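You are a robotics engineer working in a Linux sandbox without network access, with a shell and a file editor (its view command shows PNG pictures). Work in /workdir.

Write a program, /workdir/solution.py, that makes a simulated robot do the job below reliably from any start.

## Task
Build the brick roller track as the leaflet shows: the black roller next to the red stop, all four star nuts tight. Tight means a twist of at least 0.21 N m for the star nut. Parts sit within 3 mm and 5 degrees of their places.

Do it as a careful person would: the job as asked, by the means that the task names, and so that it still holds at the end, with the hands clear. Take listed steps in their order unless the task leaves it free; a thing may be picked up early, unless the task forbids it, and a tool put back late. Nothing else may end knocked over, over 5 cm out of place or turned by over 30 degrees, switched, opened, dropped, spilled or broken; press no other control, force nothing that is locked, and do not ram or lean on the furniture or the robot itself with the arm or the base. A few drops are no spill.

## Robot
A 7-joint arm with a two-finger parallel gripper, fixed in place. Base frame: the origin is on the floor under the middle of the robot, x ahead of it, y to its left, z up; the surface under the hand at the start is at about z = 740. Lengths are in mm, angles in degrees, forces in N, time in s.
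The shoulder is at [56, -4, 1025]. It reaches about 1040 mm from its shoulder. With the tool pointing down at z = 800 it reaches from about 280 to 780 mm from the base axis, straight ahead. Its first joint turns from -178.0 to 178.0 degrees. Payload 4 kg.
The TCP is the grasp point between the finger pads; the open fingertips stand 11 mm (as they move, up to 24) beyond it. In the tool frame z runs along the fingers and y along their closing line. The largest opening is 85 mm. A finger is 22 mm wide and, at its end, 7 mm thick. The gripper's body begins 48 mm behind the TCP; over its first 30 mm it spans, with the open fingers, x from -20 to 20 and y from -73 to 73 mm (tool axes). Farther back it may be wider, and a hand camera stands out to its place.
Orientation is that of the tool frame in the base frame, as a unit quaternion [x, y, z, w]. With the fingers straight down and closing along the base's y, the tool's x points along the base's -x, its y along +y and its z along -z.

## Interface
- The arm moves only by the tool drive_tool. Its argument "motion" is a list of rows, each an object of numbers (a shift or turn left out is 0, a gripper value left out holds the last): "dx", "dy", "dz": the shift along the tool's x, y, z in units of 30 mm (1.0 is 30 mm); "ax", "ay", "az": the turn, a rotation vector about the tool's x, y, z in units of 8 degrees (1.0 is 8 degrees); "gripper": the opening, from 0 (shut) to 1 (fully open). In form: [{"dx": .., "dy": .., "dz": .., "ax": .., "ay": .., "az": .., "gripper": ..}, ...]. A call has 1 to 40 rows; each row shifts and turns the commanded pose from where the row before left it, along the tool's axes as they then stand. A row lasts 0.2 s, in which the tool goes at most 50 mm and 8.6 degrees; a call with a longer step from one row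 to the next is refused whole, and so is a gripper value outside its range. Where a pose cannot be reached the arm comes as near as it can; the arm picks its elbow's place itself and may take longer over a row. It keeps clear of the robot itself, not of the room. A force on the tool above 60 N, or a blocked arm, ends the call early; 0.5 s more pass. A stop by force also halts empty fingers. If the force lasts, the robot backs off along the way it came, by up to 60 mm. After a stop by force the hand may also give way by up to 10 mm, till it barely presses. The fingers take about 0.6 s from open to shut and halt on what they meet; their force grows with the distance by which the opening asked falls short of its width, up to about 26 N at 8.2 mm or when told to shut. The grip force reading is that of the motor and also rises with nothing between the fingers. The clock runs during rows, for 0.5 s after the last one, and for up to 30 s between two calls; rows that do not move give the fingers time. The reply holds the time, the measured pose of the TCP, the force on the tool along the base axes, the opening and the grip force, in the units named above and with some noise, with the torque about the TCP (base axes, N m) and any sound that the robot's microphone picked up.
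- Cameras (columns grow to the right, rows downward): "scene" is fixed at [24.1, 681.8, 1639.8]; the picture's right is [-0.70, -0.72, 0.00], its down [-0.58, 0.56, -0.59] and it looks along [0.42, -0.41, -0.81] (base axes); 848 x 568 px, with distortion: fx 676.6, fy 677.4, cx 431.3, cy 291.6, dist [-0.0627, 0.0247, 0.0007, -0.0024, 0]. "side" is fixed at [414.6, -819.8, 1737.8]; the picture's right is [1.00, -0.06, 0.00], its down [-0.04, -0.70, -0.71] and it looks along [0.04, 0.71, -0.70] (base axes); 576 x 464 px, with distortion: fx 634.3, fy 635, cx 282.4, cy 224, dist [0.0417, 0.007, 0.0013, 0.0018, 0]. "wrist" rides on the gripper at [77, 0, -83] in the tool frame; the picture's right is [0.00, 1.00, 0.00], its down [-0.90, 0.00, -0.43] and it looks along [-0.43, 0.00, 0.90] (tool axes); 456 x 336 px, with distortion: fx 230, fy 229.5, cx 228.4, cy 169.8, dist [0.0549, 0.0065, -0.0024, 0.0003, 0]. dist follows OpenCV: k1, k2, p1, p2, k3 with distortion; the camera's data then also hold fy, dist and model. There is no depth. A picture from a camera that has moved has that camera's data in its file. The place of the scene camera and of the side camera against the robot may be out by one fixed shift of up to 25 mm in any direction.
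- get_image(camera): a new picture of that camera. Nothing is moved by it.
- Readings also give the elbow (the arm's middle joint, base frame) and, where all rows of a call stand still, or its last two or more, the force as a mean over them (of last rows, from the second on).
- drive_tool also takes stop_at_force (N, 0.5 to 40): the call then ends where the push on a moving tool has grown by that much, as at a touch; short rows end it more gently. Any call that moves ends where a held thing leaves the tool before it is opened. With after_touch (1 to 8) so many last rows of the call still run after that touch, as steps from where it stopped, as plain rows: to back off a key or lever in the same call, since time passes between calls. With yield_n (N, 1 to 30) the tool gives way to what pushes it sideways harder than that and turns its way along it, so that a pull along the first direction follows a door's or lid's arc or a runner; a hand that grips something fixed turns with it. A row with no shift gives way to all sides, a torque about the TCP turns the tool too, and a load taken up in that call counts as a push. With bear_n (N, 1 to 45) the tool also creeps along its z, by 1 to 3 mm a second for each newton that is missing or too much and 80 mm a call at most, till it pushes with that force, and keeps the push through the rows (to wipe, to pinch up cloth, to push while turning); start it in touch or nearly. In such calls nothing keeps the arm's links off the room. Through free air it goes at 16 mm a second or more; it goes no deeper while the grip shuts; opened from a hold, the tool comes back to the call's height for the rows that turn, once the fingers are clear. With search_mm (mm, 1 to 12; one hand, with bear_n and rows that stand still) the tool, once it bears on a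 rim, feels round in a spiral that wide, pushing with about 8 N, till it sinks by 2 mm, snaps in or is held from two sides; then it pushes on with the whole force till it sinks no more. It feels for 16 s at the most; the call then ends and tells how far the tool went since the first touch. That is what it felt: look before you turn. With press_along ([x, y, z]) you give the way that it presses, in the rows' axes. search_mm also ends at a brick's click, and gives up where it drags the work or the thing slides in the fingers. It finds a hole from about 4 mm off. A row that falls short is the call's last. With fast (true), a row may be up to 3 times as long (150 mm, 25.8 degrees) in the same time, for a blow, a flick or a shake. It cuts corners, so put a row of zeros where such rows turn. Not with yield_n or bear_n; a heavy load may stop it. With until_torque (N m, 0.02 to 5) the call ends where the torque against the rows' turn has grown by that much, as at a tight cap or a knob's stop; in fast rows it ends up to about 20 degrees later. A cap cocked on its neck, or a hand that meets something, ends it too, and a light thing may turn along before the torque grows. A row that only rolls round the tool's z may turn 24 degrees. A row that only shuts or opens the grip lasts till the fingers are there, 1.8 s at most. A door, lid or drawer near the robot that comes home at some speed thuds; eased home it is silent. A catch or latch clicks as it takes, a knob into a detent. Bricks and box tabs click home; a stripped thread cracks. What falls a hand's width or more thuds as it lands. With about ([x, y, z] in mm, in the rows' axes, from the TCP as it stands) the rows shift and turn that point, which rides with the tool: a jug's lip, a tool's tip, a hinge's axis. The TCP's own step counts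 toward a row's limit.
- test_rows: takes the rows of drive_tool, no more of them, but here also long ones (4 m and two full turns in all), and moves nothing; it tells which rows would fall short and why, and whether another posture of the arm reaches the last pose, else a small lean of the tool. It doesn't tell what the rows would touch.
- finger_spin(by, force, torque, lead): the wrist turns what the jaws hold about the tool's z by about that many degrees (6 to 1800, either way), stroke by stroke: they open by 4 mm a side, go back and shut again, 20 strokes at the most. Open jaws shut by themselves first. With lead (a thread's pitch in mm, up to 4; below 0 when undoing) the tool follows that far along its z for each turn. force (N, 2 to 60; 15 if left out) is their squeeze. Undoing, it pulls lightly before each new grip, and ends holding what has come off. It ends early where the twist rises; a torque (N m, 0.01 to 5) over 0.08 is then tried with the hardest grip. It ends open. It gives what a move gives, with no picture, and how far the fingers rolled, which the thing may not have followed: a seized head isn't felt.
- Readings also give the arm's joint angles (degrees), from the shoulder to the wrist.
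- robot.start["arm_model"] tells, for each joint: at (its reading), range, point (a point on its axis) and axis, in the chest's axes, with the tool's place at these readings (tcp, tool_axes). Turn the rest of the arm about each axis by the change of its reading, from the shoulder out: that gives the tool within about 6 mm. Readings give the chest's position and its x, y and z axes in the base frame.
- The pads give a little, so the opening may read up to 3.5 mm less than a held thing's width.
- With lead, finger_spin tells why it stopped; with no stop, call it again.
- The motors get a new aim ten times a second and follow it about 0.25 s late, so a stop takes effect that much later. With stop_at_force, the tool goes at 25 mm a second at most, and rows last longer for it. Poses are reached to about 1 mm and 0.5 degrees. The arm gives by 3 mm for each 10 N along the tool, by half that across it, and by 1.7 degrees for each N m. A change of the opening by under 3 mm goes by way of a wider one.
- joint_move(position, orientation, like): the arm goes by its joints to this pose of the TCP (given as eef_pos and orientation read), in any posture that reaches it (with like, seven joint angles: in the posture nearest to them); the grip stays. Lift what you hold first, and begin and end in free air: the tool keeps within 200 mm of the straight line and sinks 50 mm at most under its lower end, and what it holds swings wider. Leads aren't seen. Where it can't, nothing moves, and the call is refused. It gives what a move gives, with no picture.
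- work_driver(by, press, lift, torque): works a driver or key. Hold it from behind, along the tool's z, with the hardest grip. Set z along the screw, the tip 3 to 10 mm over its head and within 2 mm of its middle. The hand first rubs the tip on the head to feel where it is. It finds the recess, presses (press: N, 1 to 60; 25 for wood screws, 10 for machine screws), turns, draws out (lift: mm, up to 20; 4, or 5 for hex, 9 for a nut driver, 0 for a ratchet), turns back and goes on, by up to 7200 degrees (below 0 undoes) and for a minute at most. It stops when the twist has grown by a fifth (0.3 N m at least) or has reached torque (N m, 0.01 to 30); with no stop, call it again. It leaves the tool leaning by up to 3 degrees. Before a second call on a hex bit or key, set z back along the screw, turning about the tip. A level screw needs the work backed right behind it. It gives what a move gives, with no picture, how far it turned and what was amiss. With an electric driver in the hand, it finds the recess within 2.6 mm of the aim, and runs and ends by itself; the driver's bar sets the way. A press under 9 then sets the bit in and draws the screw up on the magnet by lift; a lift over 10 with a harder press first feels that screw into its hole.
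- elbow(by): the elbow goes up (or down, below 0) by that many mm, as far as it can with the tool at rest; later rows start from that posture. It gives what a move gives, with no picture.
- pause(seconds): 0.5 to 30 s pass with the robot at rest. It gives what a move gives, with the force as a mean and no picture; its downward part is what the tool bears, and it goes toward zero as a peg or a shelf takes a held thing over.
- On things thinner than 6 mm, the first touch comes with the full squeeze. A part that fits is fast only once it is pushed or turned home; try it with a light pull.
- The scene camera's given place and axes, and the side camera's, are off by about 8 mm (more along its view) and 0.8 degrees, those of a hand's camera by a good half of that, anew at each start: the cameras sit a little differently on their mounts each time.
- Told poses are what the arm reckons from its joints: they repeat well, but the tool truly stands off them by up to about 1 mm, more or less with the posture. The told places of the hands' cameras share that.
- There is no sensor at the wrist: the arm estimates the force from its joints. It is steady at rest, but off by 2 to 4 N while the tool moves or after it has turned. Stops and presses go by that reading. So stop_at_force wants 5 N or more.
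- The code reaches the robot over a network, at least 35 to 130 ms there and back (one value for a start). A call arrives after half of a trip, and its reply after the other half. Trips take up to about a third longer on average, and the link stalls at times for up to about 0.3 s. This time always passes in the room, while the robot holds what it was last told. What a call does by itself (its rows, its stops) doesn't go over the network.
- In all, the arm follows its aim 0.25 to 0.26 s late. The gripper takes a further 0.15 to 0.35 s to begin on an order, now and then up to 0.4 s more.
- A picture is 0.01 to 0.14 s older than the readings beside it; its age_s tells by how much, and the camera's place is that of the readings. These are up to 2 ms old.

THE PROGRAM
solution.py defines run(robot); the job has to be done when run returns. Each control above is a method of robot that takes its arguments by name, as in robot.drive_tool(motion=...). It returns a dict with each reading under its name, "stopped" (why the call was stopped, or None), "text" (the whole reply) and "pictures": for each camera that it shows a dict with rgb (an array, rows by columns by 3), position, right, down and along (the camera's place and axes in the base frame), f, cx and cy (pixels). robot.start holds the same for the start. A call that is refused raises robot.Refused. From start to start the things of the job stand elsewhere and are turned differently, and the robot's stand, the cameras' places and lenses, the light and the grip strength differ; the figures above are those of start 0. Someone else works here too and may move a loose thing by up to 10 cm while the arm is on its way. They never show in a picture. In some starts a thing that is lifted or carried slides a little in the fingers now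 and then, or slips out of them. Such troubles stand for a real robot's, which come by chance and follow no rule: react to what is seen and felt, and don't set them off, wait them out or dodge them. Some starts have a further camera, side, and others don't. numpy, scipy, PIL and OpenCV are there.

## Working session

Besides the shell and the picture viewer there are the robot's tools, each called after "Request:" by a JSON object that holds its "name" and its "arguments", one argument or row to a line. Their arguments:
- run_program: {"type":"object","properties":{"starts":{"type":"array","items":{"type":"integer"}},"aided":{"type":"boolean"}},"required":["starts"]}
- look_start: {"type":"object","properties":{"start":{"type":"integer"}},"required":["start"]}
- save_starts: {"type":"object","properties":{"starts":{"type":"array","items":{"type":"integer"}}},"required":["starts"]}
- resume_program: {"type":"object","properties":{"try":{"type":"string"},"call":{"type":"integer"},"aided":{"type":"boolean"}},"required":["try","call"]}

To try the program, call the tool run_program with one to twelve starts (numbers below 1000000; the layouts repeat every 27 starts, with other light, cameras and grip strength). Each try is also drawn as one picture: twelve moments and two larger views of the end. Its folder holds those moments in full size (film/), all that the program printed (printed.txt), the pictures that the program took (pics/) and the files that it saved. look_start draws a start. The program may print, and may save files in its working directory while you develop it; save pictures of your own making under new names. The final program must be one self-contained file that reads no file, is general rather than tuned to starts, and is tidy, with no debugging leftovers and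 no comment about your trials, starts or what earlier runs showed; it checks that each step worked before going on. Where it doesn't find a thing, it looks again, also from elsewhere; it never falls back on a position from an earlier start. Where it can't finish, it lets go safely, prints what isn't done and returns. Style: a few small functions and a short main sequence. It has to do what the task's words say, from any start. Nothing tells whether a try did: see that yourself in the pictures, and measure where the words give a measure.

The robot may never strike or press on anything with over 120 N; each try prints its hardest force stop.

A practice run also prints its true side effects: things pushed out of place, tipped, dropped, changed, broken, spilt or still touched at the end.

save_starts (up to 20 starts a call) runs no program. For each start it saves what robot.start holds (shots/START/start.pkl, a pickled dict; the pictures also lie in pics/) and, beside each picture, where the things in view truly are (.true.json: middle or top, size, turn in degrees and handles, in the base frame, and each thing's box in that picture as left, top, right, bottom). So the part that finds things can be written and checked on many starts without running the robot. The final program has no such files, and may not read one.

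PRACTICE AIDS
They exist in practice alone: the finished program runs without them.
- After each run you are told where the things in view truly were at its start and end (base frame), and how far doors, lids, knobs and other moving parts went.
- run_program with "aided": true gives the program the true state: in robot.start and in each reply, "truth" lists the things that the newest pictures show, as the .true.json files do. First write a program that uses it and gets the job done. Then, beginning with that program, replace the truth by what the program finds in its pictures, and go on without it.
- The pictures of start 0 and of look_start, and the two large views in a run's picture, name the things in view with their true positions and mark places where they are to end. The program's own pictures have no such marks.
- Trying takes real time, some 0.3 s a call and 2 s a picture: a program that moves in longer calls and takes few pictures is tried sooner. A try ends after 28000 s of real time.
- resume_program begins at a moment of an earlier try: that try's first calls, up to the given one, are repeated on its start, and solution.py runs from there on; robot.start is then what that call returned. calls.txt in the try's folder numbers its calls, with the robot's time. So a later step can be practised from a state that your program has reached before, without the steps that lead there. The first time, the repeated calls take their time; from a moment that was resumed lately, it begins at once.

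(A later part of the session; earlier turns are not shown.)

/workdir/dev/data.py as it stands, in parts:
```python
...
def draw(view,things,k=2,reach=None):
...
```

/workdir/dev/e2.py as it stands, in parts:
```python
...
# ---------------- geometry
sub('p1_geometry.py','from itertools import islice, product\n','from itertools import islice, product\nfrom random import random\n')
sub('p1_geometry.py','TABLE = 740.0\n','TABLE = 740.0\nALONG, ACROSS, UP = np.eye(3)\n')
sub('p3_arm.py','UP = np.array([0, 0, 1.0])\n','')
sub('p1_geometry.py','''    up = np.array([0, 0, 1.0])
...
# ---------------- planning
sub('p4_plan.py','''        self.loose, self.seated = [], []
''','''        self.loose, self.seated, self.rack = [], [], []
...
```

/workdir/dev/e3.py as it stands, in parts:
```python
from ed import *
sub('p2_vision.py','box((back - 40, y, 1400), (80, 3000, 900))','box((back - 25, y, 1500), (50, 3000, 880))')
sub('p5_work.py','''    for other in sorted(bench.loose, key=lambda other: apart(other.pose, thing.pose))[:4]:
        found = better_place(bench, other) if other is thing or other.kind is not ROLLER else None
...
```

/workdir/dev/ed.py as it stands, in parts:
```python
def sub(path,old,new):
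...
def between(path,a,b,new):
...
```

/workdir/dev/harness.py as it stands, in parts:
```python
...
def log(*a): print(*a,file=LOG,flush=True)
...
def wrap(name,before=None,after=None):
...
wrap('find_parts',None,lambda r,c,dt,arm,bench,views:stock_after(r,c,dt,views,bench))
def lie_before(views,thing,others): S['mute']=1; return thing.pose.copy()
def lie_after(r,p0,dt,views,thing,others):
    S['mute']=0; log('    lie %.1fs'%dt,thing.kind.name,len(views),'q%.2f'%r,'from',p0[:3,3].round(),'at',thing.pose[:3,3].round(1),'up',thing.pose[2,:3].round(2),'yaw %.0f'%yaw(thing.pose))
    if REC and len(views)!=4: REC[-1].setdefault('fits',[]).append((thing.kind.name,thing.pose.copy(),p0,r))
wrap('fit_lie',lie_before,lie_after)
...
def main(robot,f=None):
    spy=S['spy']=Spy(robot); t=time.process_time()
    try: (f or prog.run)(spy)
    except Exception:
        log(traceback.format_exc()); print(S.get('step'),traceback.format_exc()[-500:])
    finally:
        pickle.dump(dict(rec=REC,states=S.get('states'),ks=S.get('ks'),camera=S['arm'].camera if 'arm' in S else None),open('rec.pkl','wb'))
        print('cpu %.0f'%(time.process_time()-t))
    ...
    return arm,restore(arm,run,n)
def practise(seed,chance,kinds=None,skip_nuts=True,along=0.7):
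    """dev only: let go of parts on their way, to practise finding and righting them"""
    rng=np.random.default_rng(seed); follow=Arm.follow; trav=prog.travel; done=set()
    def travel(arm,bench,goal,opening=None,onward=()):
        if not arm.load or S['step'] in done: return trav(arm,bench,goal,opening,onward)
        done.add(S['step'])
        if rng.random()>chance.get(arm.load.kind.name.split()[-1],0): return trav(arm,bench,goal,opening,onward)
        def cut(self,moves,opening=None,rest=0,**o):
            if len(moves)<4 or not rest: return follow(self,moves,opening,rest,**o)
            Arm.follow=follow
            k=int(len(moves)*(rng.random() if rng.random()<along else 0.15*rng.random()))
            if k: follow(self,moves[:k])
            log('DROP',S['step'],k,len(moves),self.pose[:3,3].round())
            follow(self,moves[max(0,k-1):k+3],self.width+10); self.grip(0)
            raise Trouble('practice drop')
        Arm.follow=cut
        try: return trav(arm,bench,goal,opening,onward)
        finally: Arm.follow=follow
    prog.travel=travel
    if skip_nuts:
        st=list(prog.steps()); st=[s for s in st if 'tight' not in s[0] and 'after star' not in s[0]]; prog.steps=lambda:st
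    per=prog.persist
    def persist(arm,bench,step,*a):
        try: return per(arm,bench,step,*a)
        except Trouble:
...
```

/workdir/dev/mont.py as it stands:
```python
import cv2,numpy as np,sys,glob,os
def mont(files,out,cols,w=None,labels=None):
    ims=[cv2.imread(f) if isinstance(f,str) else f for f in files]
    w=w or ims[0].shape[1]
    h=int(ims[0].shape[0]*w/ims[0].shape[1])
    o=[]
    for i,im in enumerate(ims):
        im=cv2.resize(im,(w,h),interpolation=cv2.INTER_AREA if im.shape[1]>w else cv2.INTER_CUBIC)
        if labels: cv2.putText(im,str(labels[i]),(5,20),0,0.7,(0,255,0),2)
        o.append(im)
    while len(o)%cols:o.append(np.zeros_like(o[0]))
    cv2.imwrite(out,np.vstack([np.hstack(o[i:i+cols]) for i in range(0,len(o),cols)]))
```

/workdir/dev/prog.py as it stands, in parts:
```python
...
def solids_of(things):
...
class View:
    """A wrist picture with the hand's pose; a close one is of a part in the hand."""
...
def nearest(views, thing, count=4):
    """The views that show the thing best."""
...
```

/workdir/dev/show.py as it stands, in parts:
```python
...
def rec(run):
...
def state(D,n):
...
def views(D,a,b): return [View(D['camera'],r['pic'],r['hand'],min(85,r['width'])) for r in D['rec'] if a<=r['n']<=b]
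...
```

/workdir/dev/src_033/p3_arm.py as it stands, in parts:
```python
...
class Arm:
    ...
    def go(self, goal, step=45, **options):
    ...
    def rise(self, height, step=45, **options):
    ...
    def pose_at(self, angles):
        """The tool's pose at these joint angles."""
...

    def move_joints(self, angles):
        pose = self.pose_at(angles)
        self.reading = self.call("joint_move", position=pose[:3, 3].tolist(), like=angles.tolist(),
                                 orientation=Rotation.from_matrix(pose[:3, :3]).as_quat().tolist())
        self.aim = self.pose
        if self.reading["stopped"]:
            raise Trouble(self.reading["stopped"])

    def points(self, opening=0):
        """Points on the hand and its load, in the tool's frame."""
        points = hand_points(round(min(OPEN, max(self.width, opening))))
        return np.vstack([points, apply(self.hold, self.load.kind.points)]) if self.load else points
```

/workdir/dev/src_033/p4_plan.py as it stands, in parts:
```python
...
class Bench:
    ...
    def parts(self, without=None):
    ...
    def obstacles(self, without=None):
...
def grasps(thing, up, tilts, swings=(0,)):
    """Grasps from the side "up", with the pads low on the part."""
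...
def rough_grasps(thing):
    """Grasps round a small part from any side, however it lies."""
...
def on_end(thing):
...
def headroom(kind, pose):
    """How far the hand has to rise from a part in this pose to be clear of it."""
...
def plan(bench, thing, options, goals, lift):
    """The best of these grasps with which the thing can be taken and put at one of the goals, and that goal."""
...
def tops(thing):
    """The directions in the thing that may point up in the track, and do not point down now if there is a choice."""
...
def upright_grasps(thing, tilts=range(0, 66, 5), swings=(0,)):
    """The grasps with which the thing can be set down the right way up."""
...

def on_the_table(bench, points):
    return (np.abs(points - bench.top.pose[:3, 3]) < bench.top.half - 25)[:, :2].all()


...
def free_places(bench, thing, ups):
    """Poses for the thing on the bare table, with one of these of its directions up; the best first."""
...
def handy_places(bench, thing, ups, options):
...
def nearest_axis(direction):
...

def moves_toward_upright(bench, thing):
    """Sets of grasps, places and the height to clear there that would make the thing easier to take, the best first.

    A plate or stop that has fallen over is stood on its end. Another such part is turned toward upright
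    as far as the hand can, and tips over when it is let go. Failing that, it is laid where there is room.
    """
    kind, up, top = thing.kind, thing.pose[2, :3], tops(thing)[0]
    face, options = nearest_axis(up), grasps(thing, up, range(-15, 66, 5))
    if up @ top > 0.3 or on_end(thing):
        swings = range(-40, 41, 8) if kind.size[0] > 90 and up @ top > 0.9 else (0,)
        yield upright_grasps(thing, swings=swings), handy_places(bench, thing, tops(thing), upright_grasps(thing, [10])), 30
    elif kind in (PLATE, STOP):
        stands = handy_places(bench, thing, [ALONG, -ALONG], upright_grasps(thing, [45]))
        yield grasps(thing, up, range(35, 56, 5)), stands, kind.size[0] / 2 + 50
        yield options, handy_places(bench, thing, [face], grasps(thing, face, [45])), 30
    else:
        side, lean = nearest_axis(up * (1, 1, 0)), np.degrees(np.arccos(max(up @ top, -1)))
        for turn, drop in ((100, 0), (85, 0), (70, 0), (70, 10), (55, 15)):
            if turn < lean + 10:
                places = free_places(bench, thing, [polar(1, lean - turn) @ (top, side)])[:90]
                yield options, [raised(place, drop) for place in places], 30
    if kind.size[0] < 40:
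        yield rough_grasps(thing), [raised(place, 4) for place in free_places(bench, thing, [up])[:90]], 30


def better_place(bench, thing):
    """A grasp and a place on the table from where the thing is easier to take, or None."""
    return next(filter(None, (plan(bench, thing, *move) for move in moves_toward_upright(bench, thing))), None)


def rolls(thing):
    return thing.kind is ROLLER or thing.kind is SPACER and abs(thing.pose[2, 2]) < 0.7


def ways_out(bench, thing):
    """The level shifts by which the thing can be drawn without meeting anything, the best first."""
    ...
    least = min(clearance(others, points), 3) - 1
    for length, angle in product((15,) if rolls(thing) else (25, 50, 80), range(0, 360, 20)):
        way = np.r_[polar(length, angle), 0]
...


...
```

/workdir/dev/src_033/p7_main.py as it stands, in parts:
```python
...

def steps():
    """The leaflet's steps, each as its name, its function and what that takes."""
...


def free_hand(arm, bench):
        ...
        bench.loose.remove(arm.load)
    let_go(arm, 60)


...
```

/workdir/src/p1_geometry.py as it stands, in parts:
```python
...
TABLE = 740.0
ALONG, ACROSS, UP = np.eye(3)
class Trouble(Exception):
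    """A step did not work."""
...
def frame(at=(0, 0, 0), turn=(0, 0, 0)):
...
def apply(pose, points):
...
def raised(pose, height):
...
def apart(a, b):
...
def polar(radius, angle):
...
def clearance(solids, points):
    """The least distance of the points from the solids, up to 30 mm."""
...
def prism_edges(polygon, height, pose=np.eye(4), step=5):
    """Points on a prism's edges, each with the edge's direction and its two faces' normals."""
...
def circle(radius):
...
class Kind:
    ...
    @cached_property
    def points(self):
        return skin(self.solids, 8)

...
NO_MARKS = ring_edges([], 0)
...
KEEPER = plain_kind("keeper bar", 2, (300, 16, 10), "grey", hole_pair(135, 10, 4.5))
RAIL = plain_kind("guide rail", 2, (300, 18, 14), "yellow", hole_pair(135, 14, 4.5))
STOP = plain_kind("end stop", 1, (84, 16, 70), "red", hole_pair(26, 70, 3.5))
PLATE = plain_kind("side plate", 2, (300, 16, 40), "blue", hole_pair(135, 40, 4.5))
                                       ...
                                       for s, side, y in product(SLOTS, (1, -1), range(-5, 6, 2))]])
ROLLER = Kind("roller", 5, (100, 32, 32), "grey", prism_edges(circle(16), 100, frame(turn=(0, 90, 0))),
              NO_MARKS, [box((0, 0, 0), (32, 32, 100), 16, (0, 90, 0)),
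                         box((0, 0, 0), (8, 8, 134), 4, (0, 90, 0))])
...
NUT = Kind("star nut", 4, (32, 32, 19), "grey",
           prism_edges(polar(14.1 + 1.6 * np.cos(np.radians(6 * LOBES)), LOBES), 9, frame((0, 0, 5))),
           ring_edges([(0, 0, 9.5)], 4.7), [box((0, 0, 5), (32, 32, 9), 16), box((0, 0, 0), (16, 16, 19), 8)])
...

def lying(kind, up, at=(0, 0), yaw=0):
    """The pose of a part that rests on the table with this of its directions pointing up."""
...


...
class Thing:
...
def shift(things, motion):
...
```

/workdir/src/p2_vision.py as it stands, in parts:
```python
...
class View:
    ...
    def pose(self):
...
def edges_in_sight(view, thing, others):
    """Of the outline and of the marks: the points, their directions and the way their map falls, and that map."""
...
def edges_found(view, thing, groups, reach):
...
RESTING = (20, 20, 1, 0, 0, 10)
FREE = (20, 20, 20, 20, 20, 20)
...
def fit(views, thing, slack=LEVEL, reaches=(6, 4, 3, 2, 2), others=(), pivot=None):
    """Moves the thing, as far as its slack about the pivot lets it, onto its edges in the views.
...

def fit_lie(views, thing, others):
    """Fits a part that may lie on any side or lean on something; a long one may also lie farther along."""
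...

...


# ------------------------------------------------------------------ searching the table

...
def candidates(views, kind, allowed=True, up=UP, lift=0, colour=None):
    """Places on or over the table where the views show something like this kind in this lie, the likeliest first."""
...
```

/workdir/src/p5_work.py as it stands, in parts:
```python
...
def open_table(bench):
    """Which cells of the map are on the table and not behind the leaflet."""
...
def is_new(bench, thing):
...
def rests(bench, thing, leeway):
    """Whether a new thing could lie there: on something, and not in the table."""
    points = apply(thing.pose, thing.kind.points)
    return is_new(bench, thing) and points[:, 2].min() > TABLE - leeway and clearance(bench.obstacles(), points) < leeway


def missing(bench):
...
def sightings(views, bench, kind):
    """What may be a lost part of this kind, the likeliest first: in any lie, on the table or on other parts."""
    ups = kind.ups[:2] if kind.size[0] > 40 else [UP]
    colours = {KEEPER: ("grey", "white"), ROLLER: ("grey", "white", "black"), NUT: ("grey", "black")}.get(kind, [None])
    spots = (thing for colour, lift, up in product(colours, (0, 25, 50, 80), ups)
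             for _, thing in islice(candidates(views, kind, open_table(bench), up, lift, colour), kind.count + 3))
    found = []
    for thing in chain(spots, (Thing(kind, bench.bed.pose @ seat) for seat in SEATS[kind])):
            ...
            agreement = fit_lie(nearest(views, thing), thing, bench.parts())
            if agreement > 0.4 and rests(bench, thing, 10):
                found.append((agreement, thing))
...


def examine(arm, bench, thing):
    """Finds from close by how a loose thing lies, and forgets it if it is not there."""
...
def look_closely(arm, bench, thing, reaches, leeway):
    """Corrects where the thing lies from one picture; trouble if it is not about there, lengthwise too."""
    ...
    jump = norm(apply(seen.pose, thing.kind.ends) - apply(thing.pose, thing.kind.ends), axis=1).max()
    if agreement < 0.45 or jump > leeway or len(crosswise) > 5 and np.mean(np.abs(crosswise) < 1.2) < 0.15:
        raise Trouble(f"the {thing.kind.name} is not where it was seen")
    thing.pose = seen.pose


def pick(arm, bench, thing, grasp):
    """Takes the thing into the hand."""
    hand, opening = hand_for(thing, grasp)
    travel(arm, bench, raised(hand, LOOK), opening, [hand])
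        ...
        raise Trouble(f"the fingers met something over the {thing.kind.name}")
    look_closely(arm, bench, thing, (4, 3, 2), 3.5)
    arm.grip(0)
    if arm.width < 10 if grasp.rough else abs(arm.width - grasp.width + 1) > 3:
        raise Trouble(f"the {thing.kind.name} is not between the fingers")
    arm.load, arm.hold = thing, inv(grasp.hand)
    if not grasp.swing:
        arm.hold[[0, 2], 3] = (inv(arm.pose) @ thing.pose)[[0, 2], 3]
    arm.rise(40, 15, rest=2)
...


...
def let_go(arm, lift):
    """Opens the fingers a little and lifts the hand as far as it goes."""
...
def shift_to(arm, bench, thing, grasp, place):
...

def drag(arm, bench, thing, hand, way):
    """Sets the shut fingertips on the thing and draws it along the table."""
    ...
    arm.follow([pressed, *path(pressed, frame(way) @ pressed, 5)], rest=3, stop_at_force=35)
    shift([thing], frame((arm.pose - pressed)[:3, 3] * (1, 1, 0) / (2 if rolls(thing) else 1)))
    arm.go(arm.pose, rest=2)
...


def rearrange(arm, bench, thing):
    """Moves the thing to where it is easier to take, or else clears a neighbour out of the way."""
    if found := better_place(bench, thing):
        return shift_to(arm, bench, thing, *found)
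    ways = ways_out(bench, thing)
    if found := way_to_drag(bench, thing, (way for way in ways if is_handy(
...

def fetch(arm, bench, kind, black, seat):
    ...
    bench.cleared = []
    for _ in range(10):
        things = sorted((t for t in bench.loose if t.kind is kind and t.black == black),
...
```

View /workdir/dev/a.png

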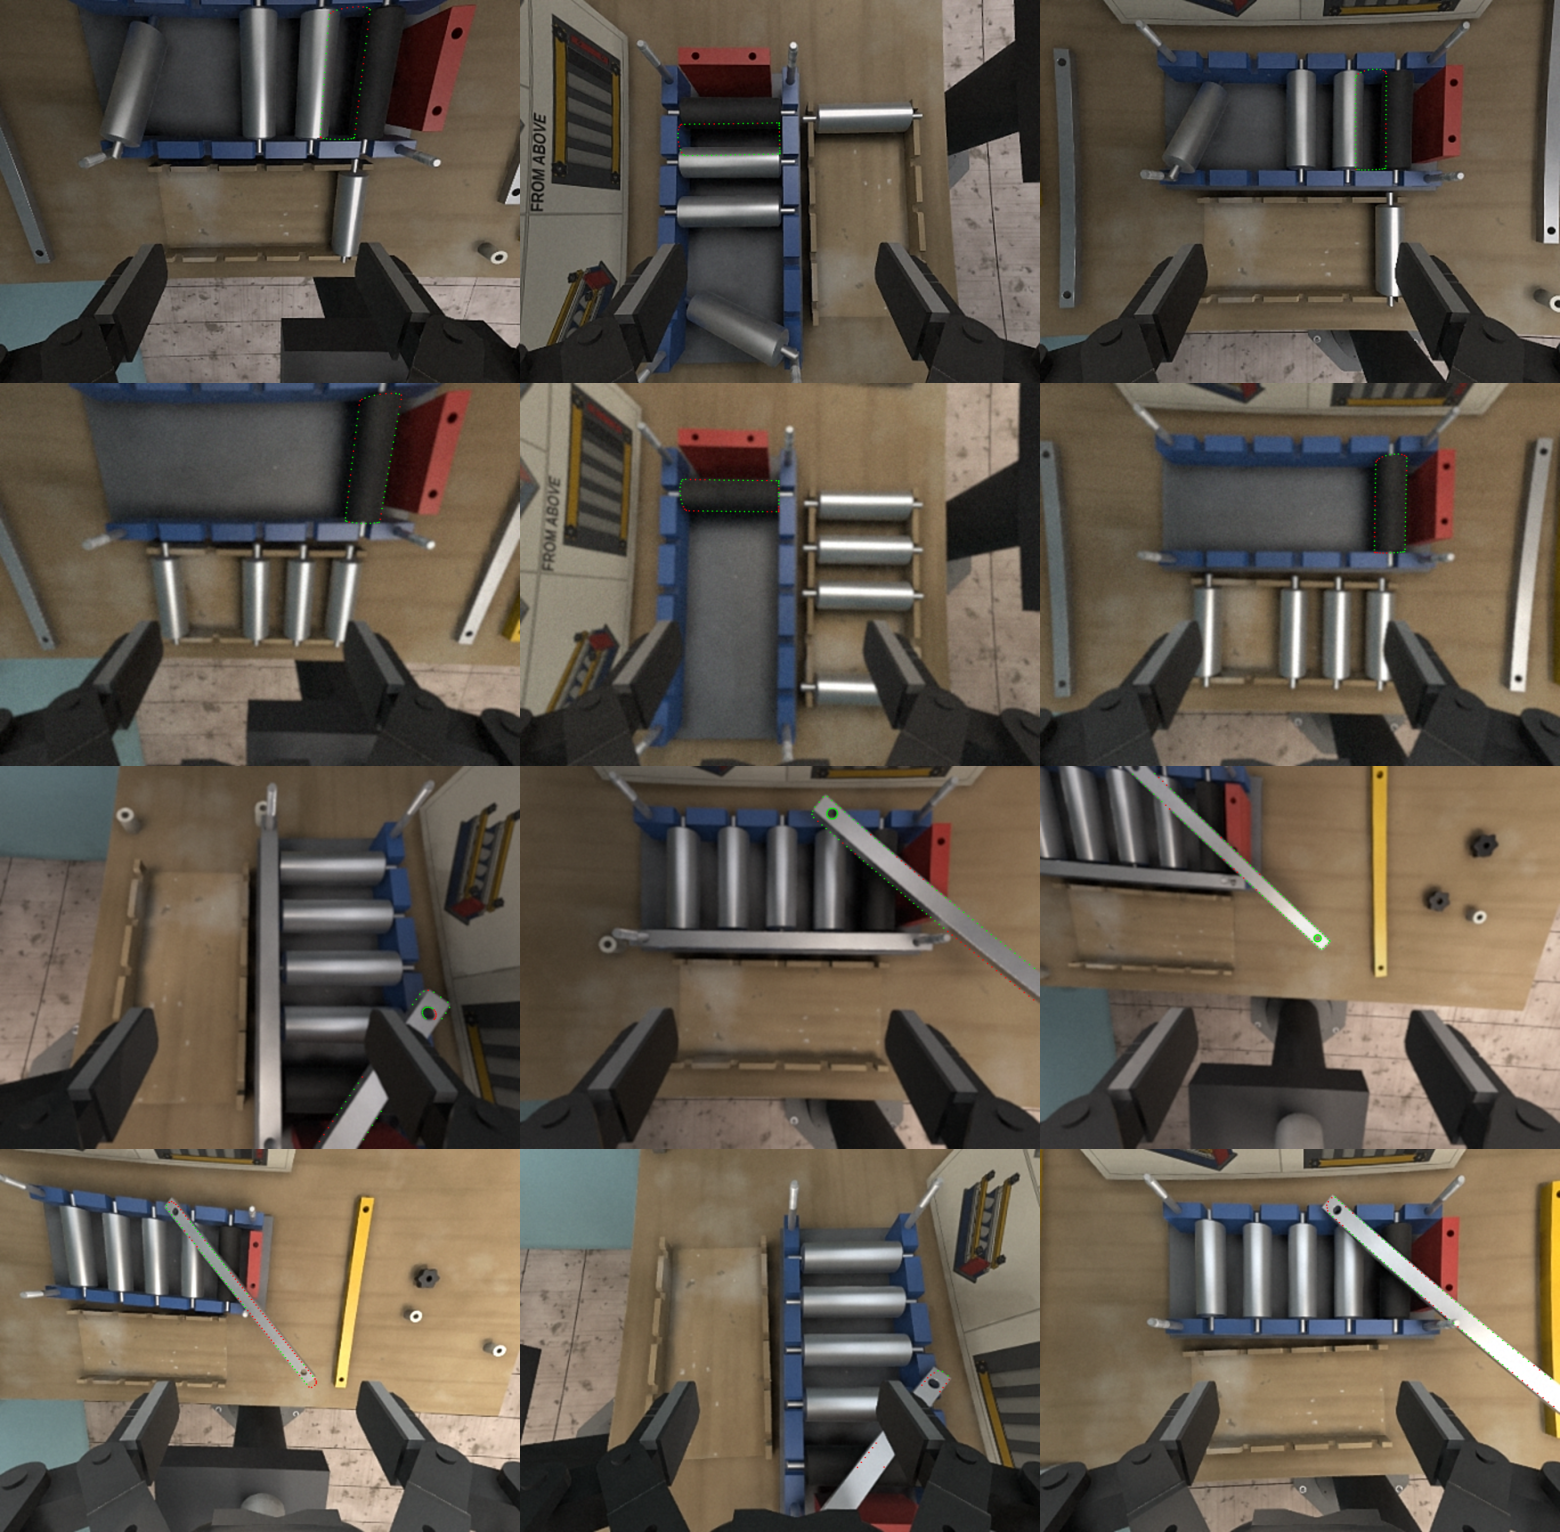

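```bash
cd /workdir/dev; cat > e.py <<'E'
from ed import *
sub('p1_geometry.py','''ROLLER = Kind("roller", 5, (100, 32, 32), "grey", prism_edges(circle(16), 100, frame(turn=(0, 90, 0))),
              NO_MARKS, [box''','''AXLE = np.array([((end * x, 4 * side, 0), ALONG, -side * ACROSS, UP)
                 for end, x, side in product((1, -1), range(53, 66, 3), (1, -1))], float)
ROLLER = Kind("roller", 5, (100, 32, 32), "grey", prism_edges(circle(16), 100, frame(turn=(0, 90, 0))),
              AXLE, [box''')
between('p2_vision.py','def fit_lie(','# ------------------------------------------------------------------ searching','''def marks_agree(views, thing, others):
    """The share of the thing's marks that the views show, or a half where they would not show any."""
    offsets = np.concatenate([edges_found(view, thing, list(edges_in_sight(view, thing, others))[1:], 2)[:, 6]
                              for view in views])
    return (np.sum(np.abs(offsets) < 1.2) + 4) / (len(offsets) + 8)


def fit_lie(views, thing, others):
    """Fits a part that may lie on any side or lean on something; a long one may also lie farther along."""
    def best_of(guesses):
        tries = []
        for guess in guesses:
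            tried = replace(thing, pose=guess)
            for slack, handicap in ((RESTING, 0), (FREE, 0.07)):
                agreement = fit(views, tried, slack, (10, 6, 4, 3, 2), others)
                if kind is ROLLER:
                    tried.pose = tried.pose @ frame(turn=(-np.degrees(np.arctan2(*tried.pose[2, 1:3])), 0, 0))
                tries.append((0.7 * agreement + 0.3 * marks_agree(views, tried, others) - handicap, tried.pose))
        return max(tries, key=lambda entry: entry[0])

    kind, at = thing.kind, thing.pose[:2, 3]
    lift = thing.pose[2, 3] - lying(kind, thing.pose[2, :3])[2, 3]
    yaws = np.degrees(np.arctan2(*thing.pose[1::-1, 0])) + np.arange(0, 360, 180 if kind.size[0] > 40 else 40)
    pitches = (0, 20) if kind is ROLLER else (0,)
    agreement, thing.pose = best_of([thing.pose] + [raised(lying(kind, up, at, yaw), lift) @ frame(turn=(0, pitch, 0))
                                                    for up, yaw, pitch in product(kind.ups, yaws, pitches)])
    if kind.size[0] > 200 and agreement > 0.3:
        agreement, thing.pose = best_of(thing.pose @ frame(ALONG * along) for along in range(-52, 53, 13))
    return agreement


''')
sub('p5_work.py','''    points = apply(thing.pose, thing.kind.points)
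    return is_new(bench, thing) and points[:, 2].min() > TABLE - leeway and clearance(bench.obstacles(), points) < leeway
''','''    points = apply(thing.pose, thing.kind.points)
    return (is_new(bench, thing) and on_the_table(bench, thing.pose[None, :3, 3], 12) and points[:, 2].min() > TABLE - leeway
            and clearance(bench.obstacles(), points) < leeway and clearance(bench.parts(), points) > -leeway)
''')
sub('p4_plan.py','''def on_the_table(bench, points):
    return (np.abs(points - bench.top.pose[:3, 3]) < bench.top.half - 25)[:, :2].all()''','''def on_the_table(bench, points, margin=25):
    return (np.abs(points - bench.top.pose[:3, 3]) < bench.top.half - margin)[:, :2].all()''')
sub('p5_work.py','''    ups = kind.ups[:2] if kind.size[0] > 40 else [UP]
    colours = {KEEPER: ("grey", "white"), ROLLER: ("grey", "white", "black"), NUT: ("grey", "black")}.get(kind, [None])
    spots = (thing for colour, lift, up in product(colours, (0, 25, 50, 80), ups)
             for _, thing in islice(candidates(views, kind, open_table(bench), up, lift, colour), kind.count + 3))
''','''    ups = kind.ups[:2] if kind in (PLATE, STOP) else [UP]
    shades = {KEEPER: ["white"], ROLLER: ["white", "black"], NUT: ["black"]}.get(kind, [kind.colour])
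    spots = (thing for (colour, lift), up in product([(kind.colour, 0), *product(shades, (20, 45, 80))], ups)
             for _, thing in islice(candidates(views, kind, open_table(bench), up, lift, colour), kind.count + 3))
''')
sub('p5_work.py','if agreement > 0.4 and rests(bench, thing, 10):','if agreement > 0.4 and rests(bench, thing, 6):')
E
python3 e.py; sh build.sh; python3 t2.py
```

```text
033_start25 30.4s
   q0.56 [543. 361. 784.] axis [ 0.86 -0.22 -0.45] up [-0.45 -0.    0.89] err [-0.8 -0.7  1.4]
   q0.40 [474. 522. 758.] axis [ 1. -0.  0.] up [0. 0. 1.] err [-70.3 160.5 -25.3]
033_start21 27.9s
   q0.61 [553.  96. 778.] axis [1.   0.02 0.  ] up [0. 0. 1.] err [-0.5 -0.4 -0. ]
   q0.40 [551. 116. 788.] axis [ 1.    0.   -0.07] up [-0.07 -0.    1.  ] err [-1.6 19.6  9.6]
033_start22 18.0s
   q0.89 [560. 103. 823.] axis [0.64 0.77 0.  ] up [0. 0. 1.] err [-0.3  0.1  0.3]
   q0.52 [723. 254. 747.] axis [-0.  1.  0.] up [0.   0.88 0.47] err [162.9 151.4 -75.7]
   q0.42 [678. 247. 825.] axis [0.64 0.77 0.  ] up [0. 0. 1.] err [117.8 143.7   1.7]
033_start24 21.5s
   q0.80 [506.  48. 827.] axis [ 0.73  0.66 -0.18] up [-0.18  0.98  0.12] err [-4.4 -2.1  5. ]
   q0.52 [481. 183. 812.] axis [-0.03 -1.    0.07] up [0.07 0.98 0.21] err [-29.2 133.1  -9.6]
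```

```bash
cd /workdir/dev; cat > t3.py <<'E'
from show import *
D=rec('033_start24'); V=views(D,505,540); B=state(D,505)
for r in D['rec']:
    if 505<r['n']<540:
        for t in r['truth']:
            if t['name']=='keeper bar' and t['centre'][2]>800: T=t
print(T)
ims=[]
for pitch in (10,):
  t=Thing(KEEPER,frame(T['centre'],(0,0,T['yaw']))@frame(turn=(0,pitch,0)),astray=True)
  N=nearest(V,t)
  ims+=[draw(v,[t]) for v in N[:3]]
  q=fit(N,t,FREE,(10,6,4,3,2),B.parts()); print(q,marks_agree(N,t,B.parts()),t.pose[:3,3],t.pose[2,:3])
  ims+=[draw(v,[t]) for v in N[:3]]
mont(ims,'a.png',3,600)
E
python3 t3.py
```

```text
{'name': 'keeper bar', 'centre': [510.0, 50.0, 822.0], 'size': [300.0, 16.0, 10.0], 'yaw': 42.0, 'tilt': 16, 'foot_top_z': [788.0, 855.0]}
0.899581589958159 0.8951612903225806 [508.91  50.57 824.15] [-0.19 -0.2   0.96]
```

View /workdir/dev/a.png

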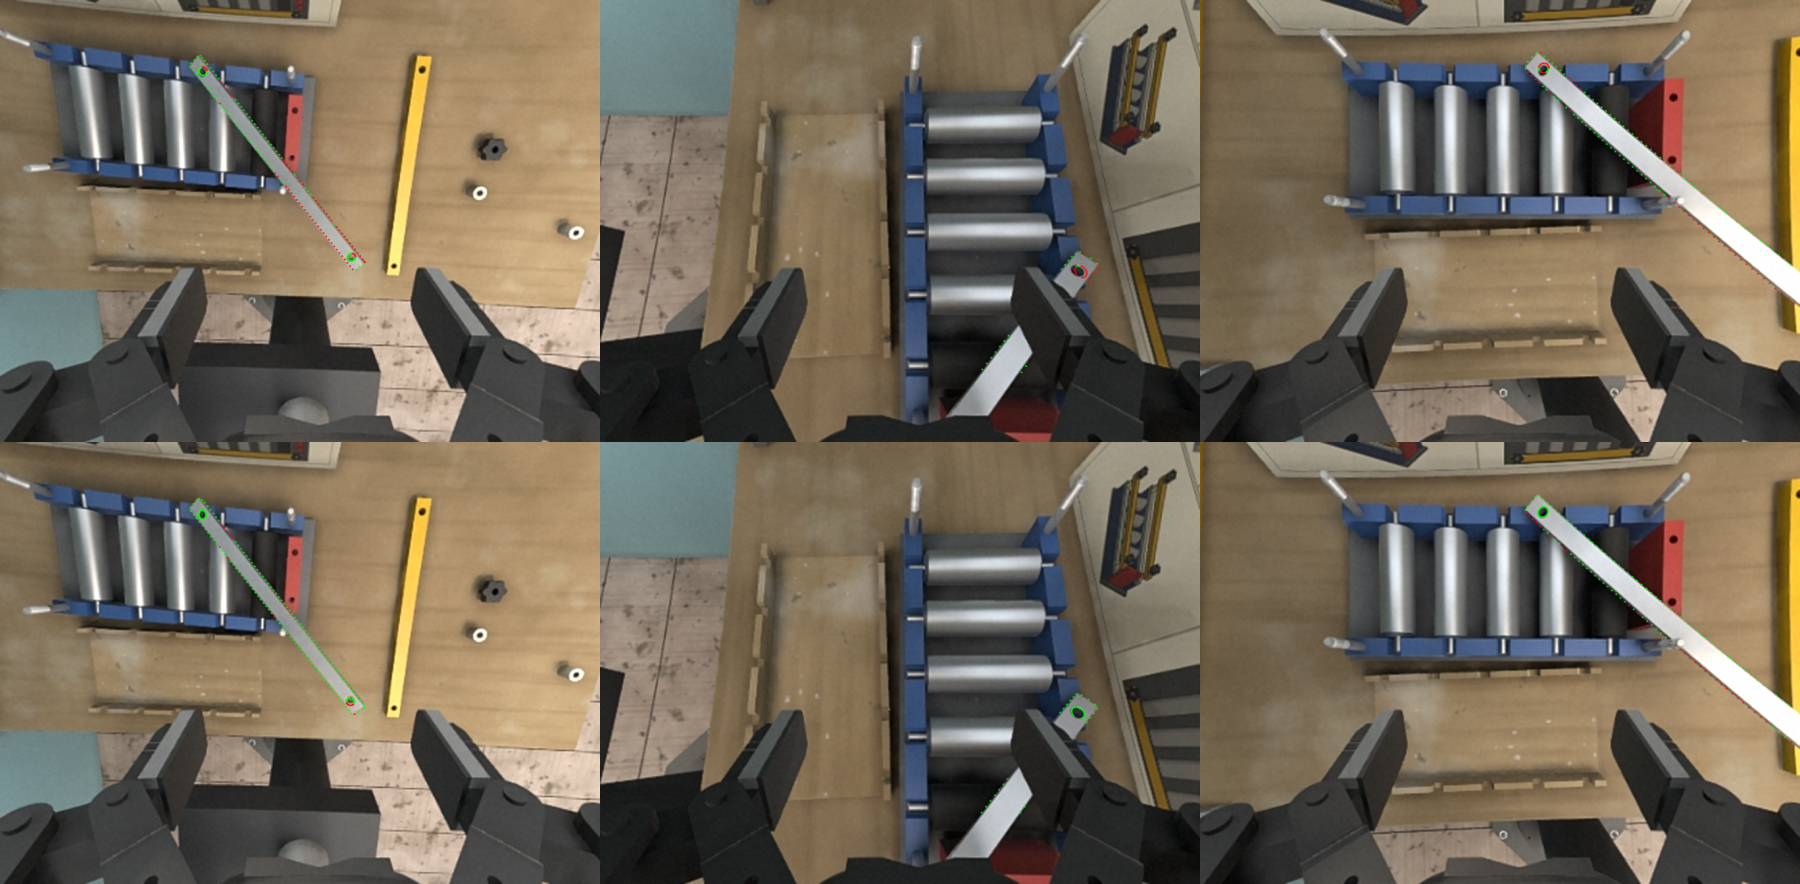

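```bash
cd /workdir/dev; awk '/SHIFT_TO keeper/{c++} c==1||c==2' ../runs/033_start23/log.txt | sed -e 's/ T\[[^]]*\]//' -e 's/j\[[^]]*\]//' -e 's/  */ /g' -e 's/,//g' | grep -v joint_move | cut -c1-170 | head -64; grep -B3 -m1 "SHIFT_TO keeper" ../runs/033_start23/log.txt | cut -c1-200
```

```text
SHIFT_TO keeper bar [465. 74. 754.] up [0. 1. 0.] -> (array([539. -25. 764.]) array([0.  0.57 0.82]))
 #685 7 t894 [463.9 78.7 858.4] F[-0.7 -0.7 2.3] w22.4 
 fit bar q1.00 d [ 0. 0. 0. 0. -0. 0.] at [464.6 74.5 754. ] 103.7 err [-1.4 3.5 4. ]
 #687 4 t895 [464.7 77.3 804.1] F[-0.8 -0.2 2.1] w22.4 
 fit bar q1.00 d [-0.1 -0. 0. -0. 0. -0.1] at [464.5 74.4 754. ] 103.6 err [-1.5 3.4 4. ]
 #689 5 t897 [463.1 77.8 774.0] F[-0.7 -1.2 0.4] w22.4 {'stop_at_force': 12} 
 fit bar q1.00 d [-0.4 -0.1 0. -0. 0. 0. ] at [464.1 74.3 754. ] 103.7 err [-1.9 3.3 4. ]
 #691 1 t899 [463.3 77.9 774.1] F[-0.4 -0.7 -1.0] w9.9 
 #692 5 t900 [463.0 78.1 813.5] F[0.4 -1.4 -1.5] w9.9 
 fit bar hand q1.00 d [-0. 0.2 0.1 0. -0. 0.1] at [463.5 74.5 793.3] 103.5 err [-1.5 3.5 4.3]
 fit bar hand q1.00 d [-0.1 0.3 3. 0. -1.3 -0. ] at [463.6 74. 790.5] 103.7 err [-1.4 3. 1.5]
 #695 21 t905 [532.2 -40.2 801.0] F[1.8 1.3 -3.6] w9.9 
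 fit bar hand q0.80 d [-0. 0.3 0.1 0. -0. 0.1] at [539.6 -25.1 789.2] 167.0 err [-4.4 -2.1 2.2]
 fit bar hand q0.81 d [-0.1 0.2 2.5 0. -1. -0.1] at [540.5 -23.3 787.9] 167.8 err [-3.5 -0.3 0.9]
 #697 4 t907 [531.8 -40.3 785.3] F[1.2 0.8 -3.5] w9.9 
 #698 6 t909 [532.0 -40.4 773.1] F[0.1 1.4 -1.0] w9.9 {'stop_at_force': 10} 
 #699 1 t910 [532.0 -40.4 773.2] F[0.1 1.6 -0.9] w9.9 
 #700 1 t911 [532.1 -40.4 773.4] F[0.3 1.4 0.1] w17.6 
 #701 4 t912 [532.2 -40.7 858.4] F[0.2 1.2 -0.1] w17.6 
 #703 21 t917 [538.1 -29.2 948.4] F[-0.3 -0.9 1.6] w84.8 
 #706 11 t920 [512.9 -49.1 934.0] F[-2.4 -2.0 2.1] w84.8 
 #709 11 t923 [517.9 -23.3 944.7] F[-3.1 -3.0 2.4] w84.8 
 #712 11 t926 [515.9 0.3 933.9] F[-4.3 -3.9 1.6] w84.8 
 #715 11 t930 [538.2 -20.6 948.2] F[-0.5 0.0 1.1] w84.8 
 lie 1.0s keeper bar 5 q0.97 from [539. -25. 764.] at [545.4 -13.1 750.2] up [0.01 1. 0.03] yaw 168
 plan 0.0s NONE keeper bar [545.37 -13.05 750.24]
 plan 0.4s NONE keeper bar [545.37 -13.05 750.24]
 plan 0.4s NONE keeper bar [545.37 -13.05 750.24]
 plan 0.4s NONE keeper bar [545.37 -13.05 750.24]
 plan 0.4s NONE keeper bar [545.37 -13.05 750.24]
DRAG keeper bar [545. -13. 750.] up [0.01 1. 0.03] -> [ 25. -43. 0.]
 #718 7 t937 [545.5 -12.9 807.7] F[0.3 -0.8 1.3] w0.0 
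 #719 11 t940 [546.0 -12.5 779.9] F[-0.6 1.0 0.5] w0.0 {'stop_at_force': 8} stopped in row 10: the force on the tool changed by as much as was asked; the commanded pose n
 #720 15 t943 [571.8 -54.1 779.8] F[-1.9 3.0 7.9] w0.0 {'stop_at_force': 35} 
 #721 3 t944 [572.6 -53.6 779.8] F[-0.5 -0.3 1.1] w0.0 
 #722 7 t946 [572.6 -54.0 819.5] F[0.2 0.0 0.0] w0.0 
 #724 24 t952 [568.2 -58.7 935.1] F[-0.8 -0.9 -0.5] w85.1 
 #727 11 t955 [544.2 -77.2 920.5] F[-2.5 -1.7 -0.7] w85.1 
 #730 11 t958 [549.5 -51.8 930.5] F[-1.3 -2.6 1.2] w85.1 
 #733 11 t961 [548.5 -27.5 921.2] F[-3.3 -3.7 1.6] w85.1 
 #736 11 t964 [570.4 -50.3 935.1] F[0.0 0.5 -0.4] w85.1 
 lie 0.9s keeper bar 5 q0.99 from [571. -55. 750.] at [569.6 -53. 751. ] up [0. 1. 0.] yaw 167
 plan 0.0s NONE keeper bar [569.58 -53. 750.98]
 plan 1.1s NONE keeper bar [569.58 -53. 750.98]
 plan 1.1s NONE keeper bar [569.58 -53. 750.98]
 plan 1.0s NONE keeper bar [569.58 -53. 750.98]
 plan 0.0s keeper bar [569.58 -53. 750.98] cost -20 tilt 10/6 swing 0 head -193/-193 hold [-1. -0. 19.66]
SHIFT_TO keeper bar [570. -53. 751.] up [0. 1. 0.] -> (array([539. -25. 764.]) array([0.  0.57 0.82]))
 #739 12 t974 [567.1 -52.0 855.3] F[-1.3 -1.7 1.3] w22.1 
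 fit bar q1.00 d [ 4.2 -1.1 -0. -0. 0. 0.1] at [573.8 -54.1 751. ] 167.4 err [ 2.8 -1.1 3. ]
 #741 4 t976 [571.6 -54.5 800.2] F[-2.5 -0.8 1.2] w22.1 
 fit bar q1.00 d [-0.1 -0.3 -0. -0. 0. -0.1] at [573.7 -54.4 751. ] 167.3 err [ 2.7 -1.4 3. ]
 #743 4 t978 [571.6 -53.3 770.2] F[1.4 0.1 0.1] w22.1 {'stop_at_force': 12} 
 fit bar q1.00 d [-0. -0. 0. -0. 0. 0.] at [573.7 -54.4 751. ] 167.4 err [ 2.7 -1.4 3. ]
 #745 1 t979 [571.5 -53.3 770.2] F[1.4 0.0 0.2] w9.9 
 #746 5 t981 [571.5 -53.4 809.8] F[0.5 -0.5 -2.1] w9.9 
 fit bar hand q0.82 d [-0. 0.2 0.1 0. -0. 0.1] at [573.8 -54.2 790.5] 167.2 err [ 2.8 -1.2 2.5]
 fit bar hand q1.00 d [-0.1 0.3 3.3 0. -1.1 -0.1] at [574.2 -54.3 787.4] 167.4 err [ 3.2 -1.3 -0.6]
 #749 13 t984 [532.4 -42.0 801.8] F[2.7 1.6 -4.7] w9.9 
 fit bar hand q0.83 d [ 0. 0.1 -0. 0. 0. -0.1] at [539.6 -24.9 788.9] 167.1 err [ 3.6 -0.9 -0.1]
 fit bar hand q0.83 d [ 0. 0.1 -0.1 -0. 0.3 -0.1] at [539.6 -25. 789. ] 166.8 err [ 3.6 -1. -0. ]
 #751 4 t986 [532.0 -42.2 786.8] F[1.8 1.4 -2.3] w9.9 
 #752 6 t988 [532.2 -41.7 774.7] F[1.0 -0.1 -1.6] w9.9 {'stop_at_force': 10} 
 #753 1 t988 [532.3 -41.7 774.8] F[0.9 -0.3 -1.6] w9.9 
  plan 4.1s NONE keeper bar [464.61  74.47 754.01]
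  plan 4.0s NONE keeper bar [464.61  74.47 754.01]
  plan 0.0s keeper bar [464.61  74.47 754.01] cost -18 tilt 15/9 swing 0 head -256/-193 hold [-1.68 -0.   20.28]
SHIFT_TO keeper bar [465.  74. 754.] up [0. 1. 0.] -> (array([539., -25., 764.]), array([0.  , 0.57, 0.82]))
```

```bash
cd /workdir/dev; cat > e.py <<'E'
from ed import *
# joint moves that are refused are skipped
between('p3_arm.py','    def move_joints(','    def points(','''    def move_joints(self, angles):
        """Goes by the joints to these angles, unless the arm finds no way there."""
        pose = self.pose_at(angles)
        with suppress(self.robot.Refused):
            self.reading = self.robot.joint_move(position=pose[:3, 3].tolist(), like=angles.tolist(),
                                                 orientation=Rotation.from_matrix(pose[:3, :3]).as_quat().tolist())
            self.aim = self.pose
            if self.reading["stopped"]:
                raise Trouble(self.reading["stopped"])

''')
sub('p2_vision.py','''    if kind.size[0] > 200 and agreement > 0.3:
        agreement, thing.pose = best_of(thing.pose @ frame(ALONG''','''    if kind.size[0] > 200 and agreement > 0.3:
        rolled = [thing.pose @ frame(turn=(roll, 0, 0)) for roll in range(0, 360, 90)]
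        agreement, thing.pose = best_of(raised(pose, lowest(kind, thing.pose) - lowest(kind, pose)) for pose in rolled)
        agreement, thing.pose = best_of(thing.pose @ frame(ALONG''')
sub('p2_vision.py','lift = thing.pose[2, 3] - lying(kind, thing.pose[2, :3])[2, 3]','lift = lowest(kind, thing.pose) - TABLE')
sub('p1_geometry.py','''def lying(kind, up''','''def lowest(kind, pose):
    return apply(pose, kind.points)[:, 2].min()


def lying(kind, up''')
# planning
between('p4_plan.py','def moves_toward_upright','def better_place','''def moves_toward_upright(bench, thing):
    """Sets of grasps, places and the height to clear there that would make the thing easier to take, the best first.

    A plate or stop that has fallen over is stood on its end. A spacer or nut is turned toward upright
    as far as the hand can, and tips over when it is let go. Failing that, a part is laid where there is room.
    """
    kind, up, top = thing.kind, thing.pose[2, :3], tops(thing)[0]
    face, options = nearest_axis(up), grasps(thing, up, range(-15, 66, 5))
    if up @ top > (0.7 if kind in (KEEPER, RAIL) else 0.3) or on_end(thing):
        swings = range(-40, 41, 8) if kind.size[0] > 90 and up @ top > 0.9 else (0,)
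        yield upright_grasps(thing, swings=swings), handy_places(bench, thing, tops(thing), upright_grasps(thing, [10])), 30
    elif kind.size[0] > 40:
        if kind in (PLATE, STOP):
            stands = handy_places(bench, thing, [ALONG, -ALONG], upright_grasps(thing, [45]))
            yield grasps(thing, up, range(35, 56, 5)), stands, kind.size[0] / 2 + 50
        yield options, handy_places(bench, thing, [face], grasps(thing, face, [45])), 30
    else:
        side, lean = nearest_axis(up * (1, 1, 0)), np.degrees(np.arccos(max(up @ top, -1)))
        for turn, drop in ((100, 0), (85, 0), (70, 0), (70, 10), (55, 15)):
            if turn < lean + 10:
                places = free_places(bench, thing, [polar(1, lean - turn) @ (top, side)])[:90]
                yield options, [raised(place, drop) for place in places], 30
    if kind.size[0] < 40:
        yield rough_grasps(thing), [raised(place, 4) for place in free_places(bench, thing, [up])[:90]], 30


def way_to_tip(bench, thing):
    """For a bar that lies on its narrow side on the table: a grasp, and a pose for it aside and higher up."""
    if thing.kind in (KEEPER, RAIL) and abs(thing.pose[2, 1]) > 0.9 and thing.pose[2, 3] < TABLE + 16:
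        ends = [raised(thing.pose @ frame(24 * side * UP), 17) for side in (1, -1)]
        return plan(bench, thing, grasps(thing, thing.pose[2, :3], range(0, 46, 5)), ends, 30)
    return None


''')
sub('p4_plan.py','def rolls(thing):','def can_roll(thing):')
sub('p4_plan.py','(15,) if rolls(thing)','(15,) if can_roll(thing)')
sub('p4_plan.py','(2 if rolls(thing)','(2 if can_roll(thing)')
sub('p5_work.py','(2 if rolls(thing)','(2 if can_roll(thing)')
sub('p5_work.py','''    if agreement < 0.45 or jump > leeway or len(crosswise) > 5 and np.mean(np.abs(crosswise) < 1.2) < 0.15:
''','''    overshot = len(crosswise) > 5 and np.mean(np.abs(crosswise) < 1.2) < 0.15 and not on_end(thing)
    if agreement < 0.45 or jump > leeway or overshot:
''')
sub('p5_work.py','''def pick(arm, bench, thing, grasp):
    """Takes the thing into the hand."""
''','''def reach_for(arm, bench, thing, grasp):
    """Brings the open fingers round the thing."""
''')
sub('p5_work.py','''    look_closely(arm, bench, thing, (4, 3, 2), 3.5)
''','''    look_closely(arm, bench, thing, (4, 3, 2), 3.5)


def pick(arm, bench, thing, grasp):
    """Takes the thing into the hand."""
    reach_for(arm, bench, thing, grasp)
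''')
sub('p5_work.py','''def drag(arm, bench''','''def tip_over(arm, bench, thing, grasp, end):
    """Tips a bar onto its broad side, with one pad that pushes its upper edge aside and up."""
    way = (end - thing.pose)[:3, 3]
    reach_for(arm, bench, thing, grasp)
    arm.go(frame(way) @ arm.aim, 3, rest=2, stop_at_force=12)
    arm.rise(40, 15, rest=2)
    shift([thing], frame(way * (0.5, 0.5, 0)))
    examine(arm, bench, thing)


def drag(arm, bench''')
sub('p5_work.py','''    if found := better_place(bench, thing):
        return shift_to(arm, bench, thing, *found)
    ways''','''    if found := way_to_tip(bench, thing):
        return tip_over(arm, bench, thing, *found)
    if found := better_place(bench, thing):
        return shift_to(arm, bench, thing, *found)
    ways''')
sub('p7_main.py','''    let_go(arm, 60)
''','''    let_go(arm, max([60] + [headroom(thing.kind, thing.pose) for thing in bench.loose if apart(thing.pose, arm.pose) < 99]))
''')
sub('p7_main.py','''def steps():''','''TRIES = 10


def steps():''')
sub('p7_main.py','in range(10):','in range(TRIES):')
E
python3 e.py; sh build.sh; python3 t2.py
cat >> harness.py <<'E'
wrap('tip_over',lambda arm,b,t,g,e:log('TIP',t.kind.name,t.pose[:3,3].round()))
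def snap(b): return pickle.dumps((None,b.bed.pose,b.top,b.room+b.rack,[(t.kind.name,t.pose,t.black) for t in b.loose],[(t.kind.name,t.pose,t.black) for t in b.seated]))
_sight=prog.sightings
def sightings(views,bench,kind):
    ids={id(v.picture) for v in views}; t=time.process_time(); m=S.get('hush'); S['hush']=1
    S.setdefault('searches',[]).append(dict(n=S['spy'].n,kind=kind.name,bench=snap(bench),views=[r['n'] for r in REC if id(r['pic']) in ids]))
    for thing in _sight(views,bench,kind):
        S['hush']=0; log('  SIGHT %.0fs'%(time.process_time()-t),kind.name,'q%.2f'%getattr(thing,'q',0),thing.pose[:3,3].round(),thing.pose[2,:3].round(2)); yield thing
    S['hush']=0; log('  SIGHT none more',kind.name)
prog.sightings=sightings
E
python3 - <<'E'
s=open('harness.py').read()
s=s.replace("    S['mute']=0; log('    lie","    S['mute']=0; thing.q=r\n    if S.get('hush'): return\n    log('    lie")
s=s.replace("ks=S.get('ks'),","ks=S.get('ks'),searches=S.get('searches'),")
s=s.replace("k=int(len(moves)*(rng.random() if rng.random()<along else 0.15*rng.random()))","k=int(len(moves)*(rng.uniform(start,1) if rng.random()<along else 0.15*rng.random()))").replace("along=0.7):","along=0.7,start=0):")
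s=s.replace("'yaw %.0f'%yaw(thing.pose))\n    if REC and len(views)!=4","'yaw %.0f'%yaw(thing.pose),'err',err(thing))\n    if REC and len(views)!=4")
s=s.replace("def lie_before(","def err(thing):\n    tr=[t for r in REC[-6:] for t in r['truth'] if t['name'].endswith(thing.kind.name)]\n    return min([thing.pose[:3,3]-t['centre'] for t in tr],key=norm,default=np.zeros(0)).round(1)\ndef lie_before(")
open('harness.py','w').write(s)
E
```

```text
033_start25 30.6s
   q0.56 [543. 361. 784.] axis [ 0.86 -0.22 -0.45] up [-0.45 -0.    0.89] err [-0.8 -0.7  1.4]
   q0.40 [474. 522. 758.] axis [ 1. -0.  0.] up [0. 0. 1.] err [-70.3 160.5 -25.3]
033_start21 29.7s
   q0.61 [553.  96. 778.] axis [1.   0.02 0.  ] up [0. 0. 1.] err [-0.5 -0.4 -0. ]
   q0.40 [551. 116. 788.] axis [ 1.    0.   -0.07] up [-0.07 -0.    1.  ] err [-1.6 19.6  9.6]
033_start22 20.6s
   q0.89 [560. 103. 823.] axis [0.64 0.77 0.  ] up [0. 0. 1.] err [-0.3  0.1  0.3]
   q0.60 [720. 253. 753.] axis [-0.  1.  0.] up [0.   0.94 0.33] err [159.7 149.5 -70.3]
   q0.42 [678. 247. 825.] axis [0.64 0.77 0.  ] up [0. 0. 1.] err [117.9 143.7   1.7]
033_start24 25.5s
   q0.86 [509.  50. 824.] axis [ 0.73  0.66 -0.18] up [-0.18  0.12 -0.98] err [-1.4  0.4  2.1]
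   q0.52 [481. 183. 811.] axis [-0.03 -1.    0.07] up [0.07 0.98 0.21] err [-29.3 132.7 -10.5]
```

```bash
cd /workdir/dev; cat > t4.py <<'E'
from show import *
import prog
rows=[]
for run in ['033_start%d'%s for s in (20,21,22,23,24,25)]+['030_start%d'%s for s in (0,3,6,7,8,9)]:
    D=rec(run)
    for r in D['rec']:
        for f in r.get('fits',[]):
            if f[0]=='roller' and abs(f[1][2,3]-759)<2 and r['width']<60:
                v=View(D['camera'],r['pic'],r['hand'],min(85,r['width'])); B=state(D,r['n'])
                oth=solids_of(t for t in B.track+B.loose if apart(t.pose,f[1])>15)
                tr=[t for t in r['truth'] if 'roller' in t['name']]
                if not tr: continue
                T=min(tr,key=lambda t:norm(f[1][:3,3]-t['centre'])); row=[T['name'][0]=='b']
                for m in (NO_MARKS,AXLE):
                    ROLLER.marks=m; t=Thing(ROLLER,f[2].copy()); q=fit([v],t,reaches=(6,4,3,2),others=oth); row+=[q,*(t.pose[:2,3]-T['centre'][:2])]
                rows.append(row)
R=np.array(rows)
for b in(0,1):
    r=R[R[:,0]==b]; print(len(r),'mean',r.mean(0),'\n  std',r.std(0),'\n  min',r.min(0),'\n  max',r.max(0))
E
python3 t4.py
```

```text
153 mean [ 0.    0.8  -0.46 -0.42  0.67 -0.47 -0.42] 
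  std [0.   0.07 0.86 0.44 0.06 0.87 0.45] 
  min [ 0.    0.56 -3.02 -1.52  0.48 -3.13 -1.54] 
  max [0.   0.92 2.37 0.49 0.81 2.46 0.5 ]
39 mean [ 1.    0.78  0.54 -0.28  0.65  0.55 -0.26] 
  std [0.   0.06 0.72 0.42 0.06 0.74 0.44] 
  min [ 1.    0.59 -1.31 -1.18  0.55 -1.26 -1.18] 
  max [1.   0.88 2.23 0.58 0.77 2.26 0.7 ]
```

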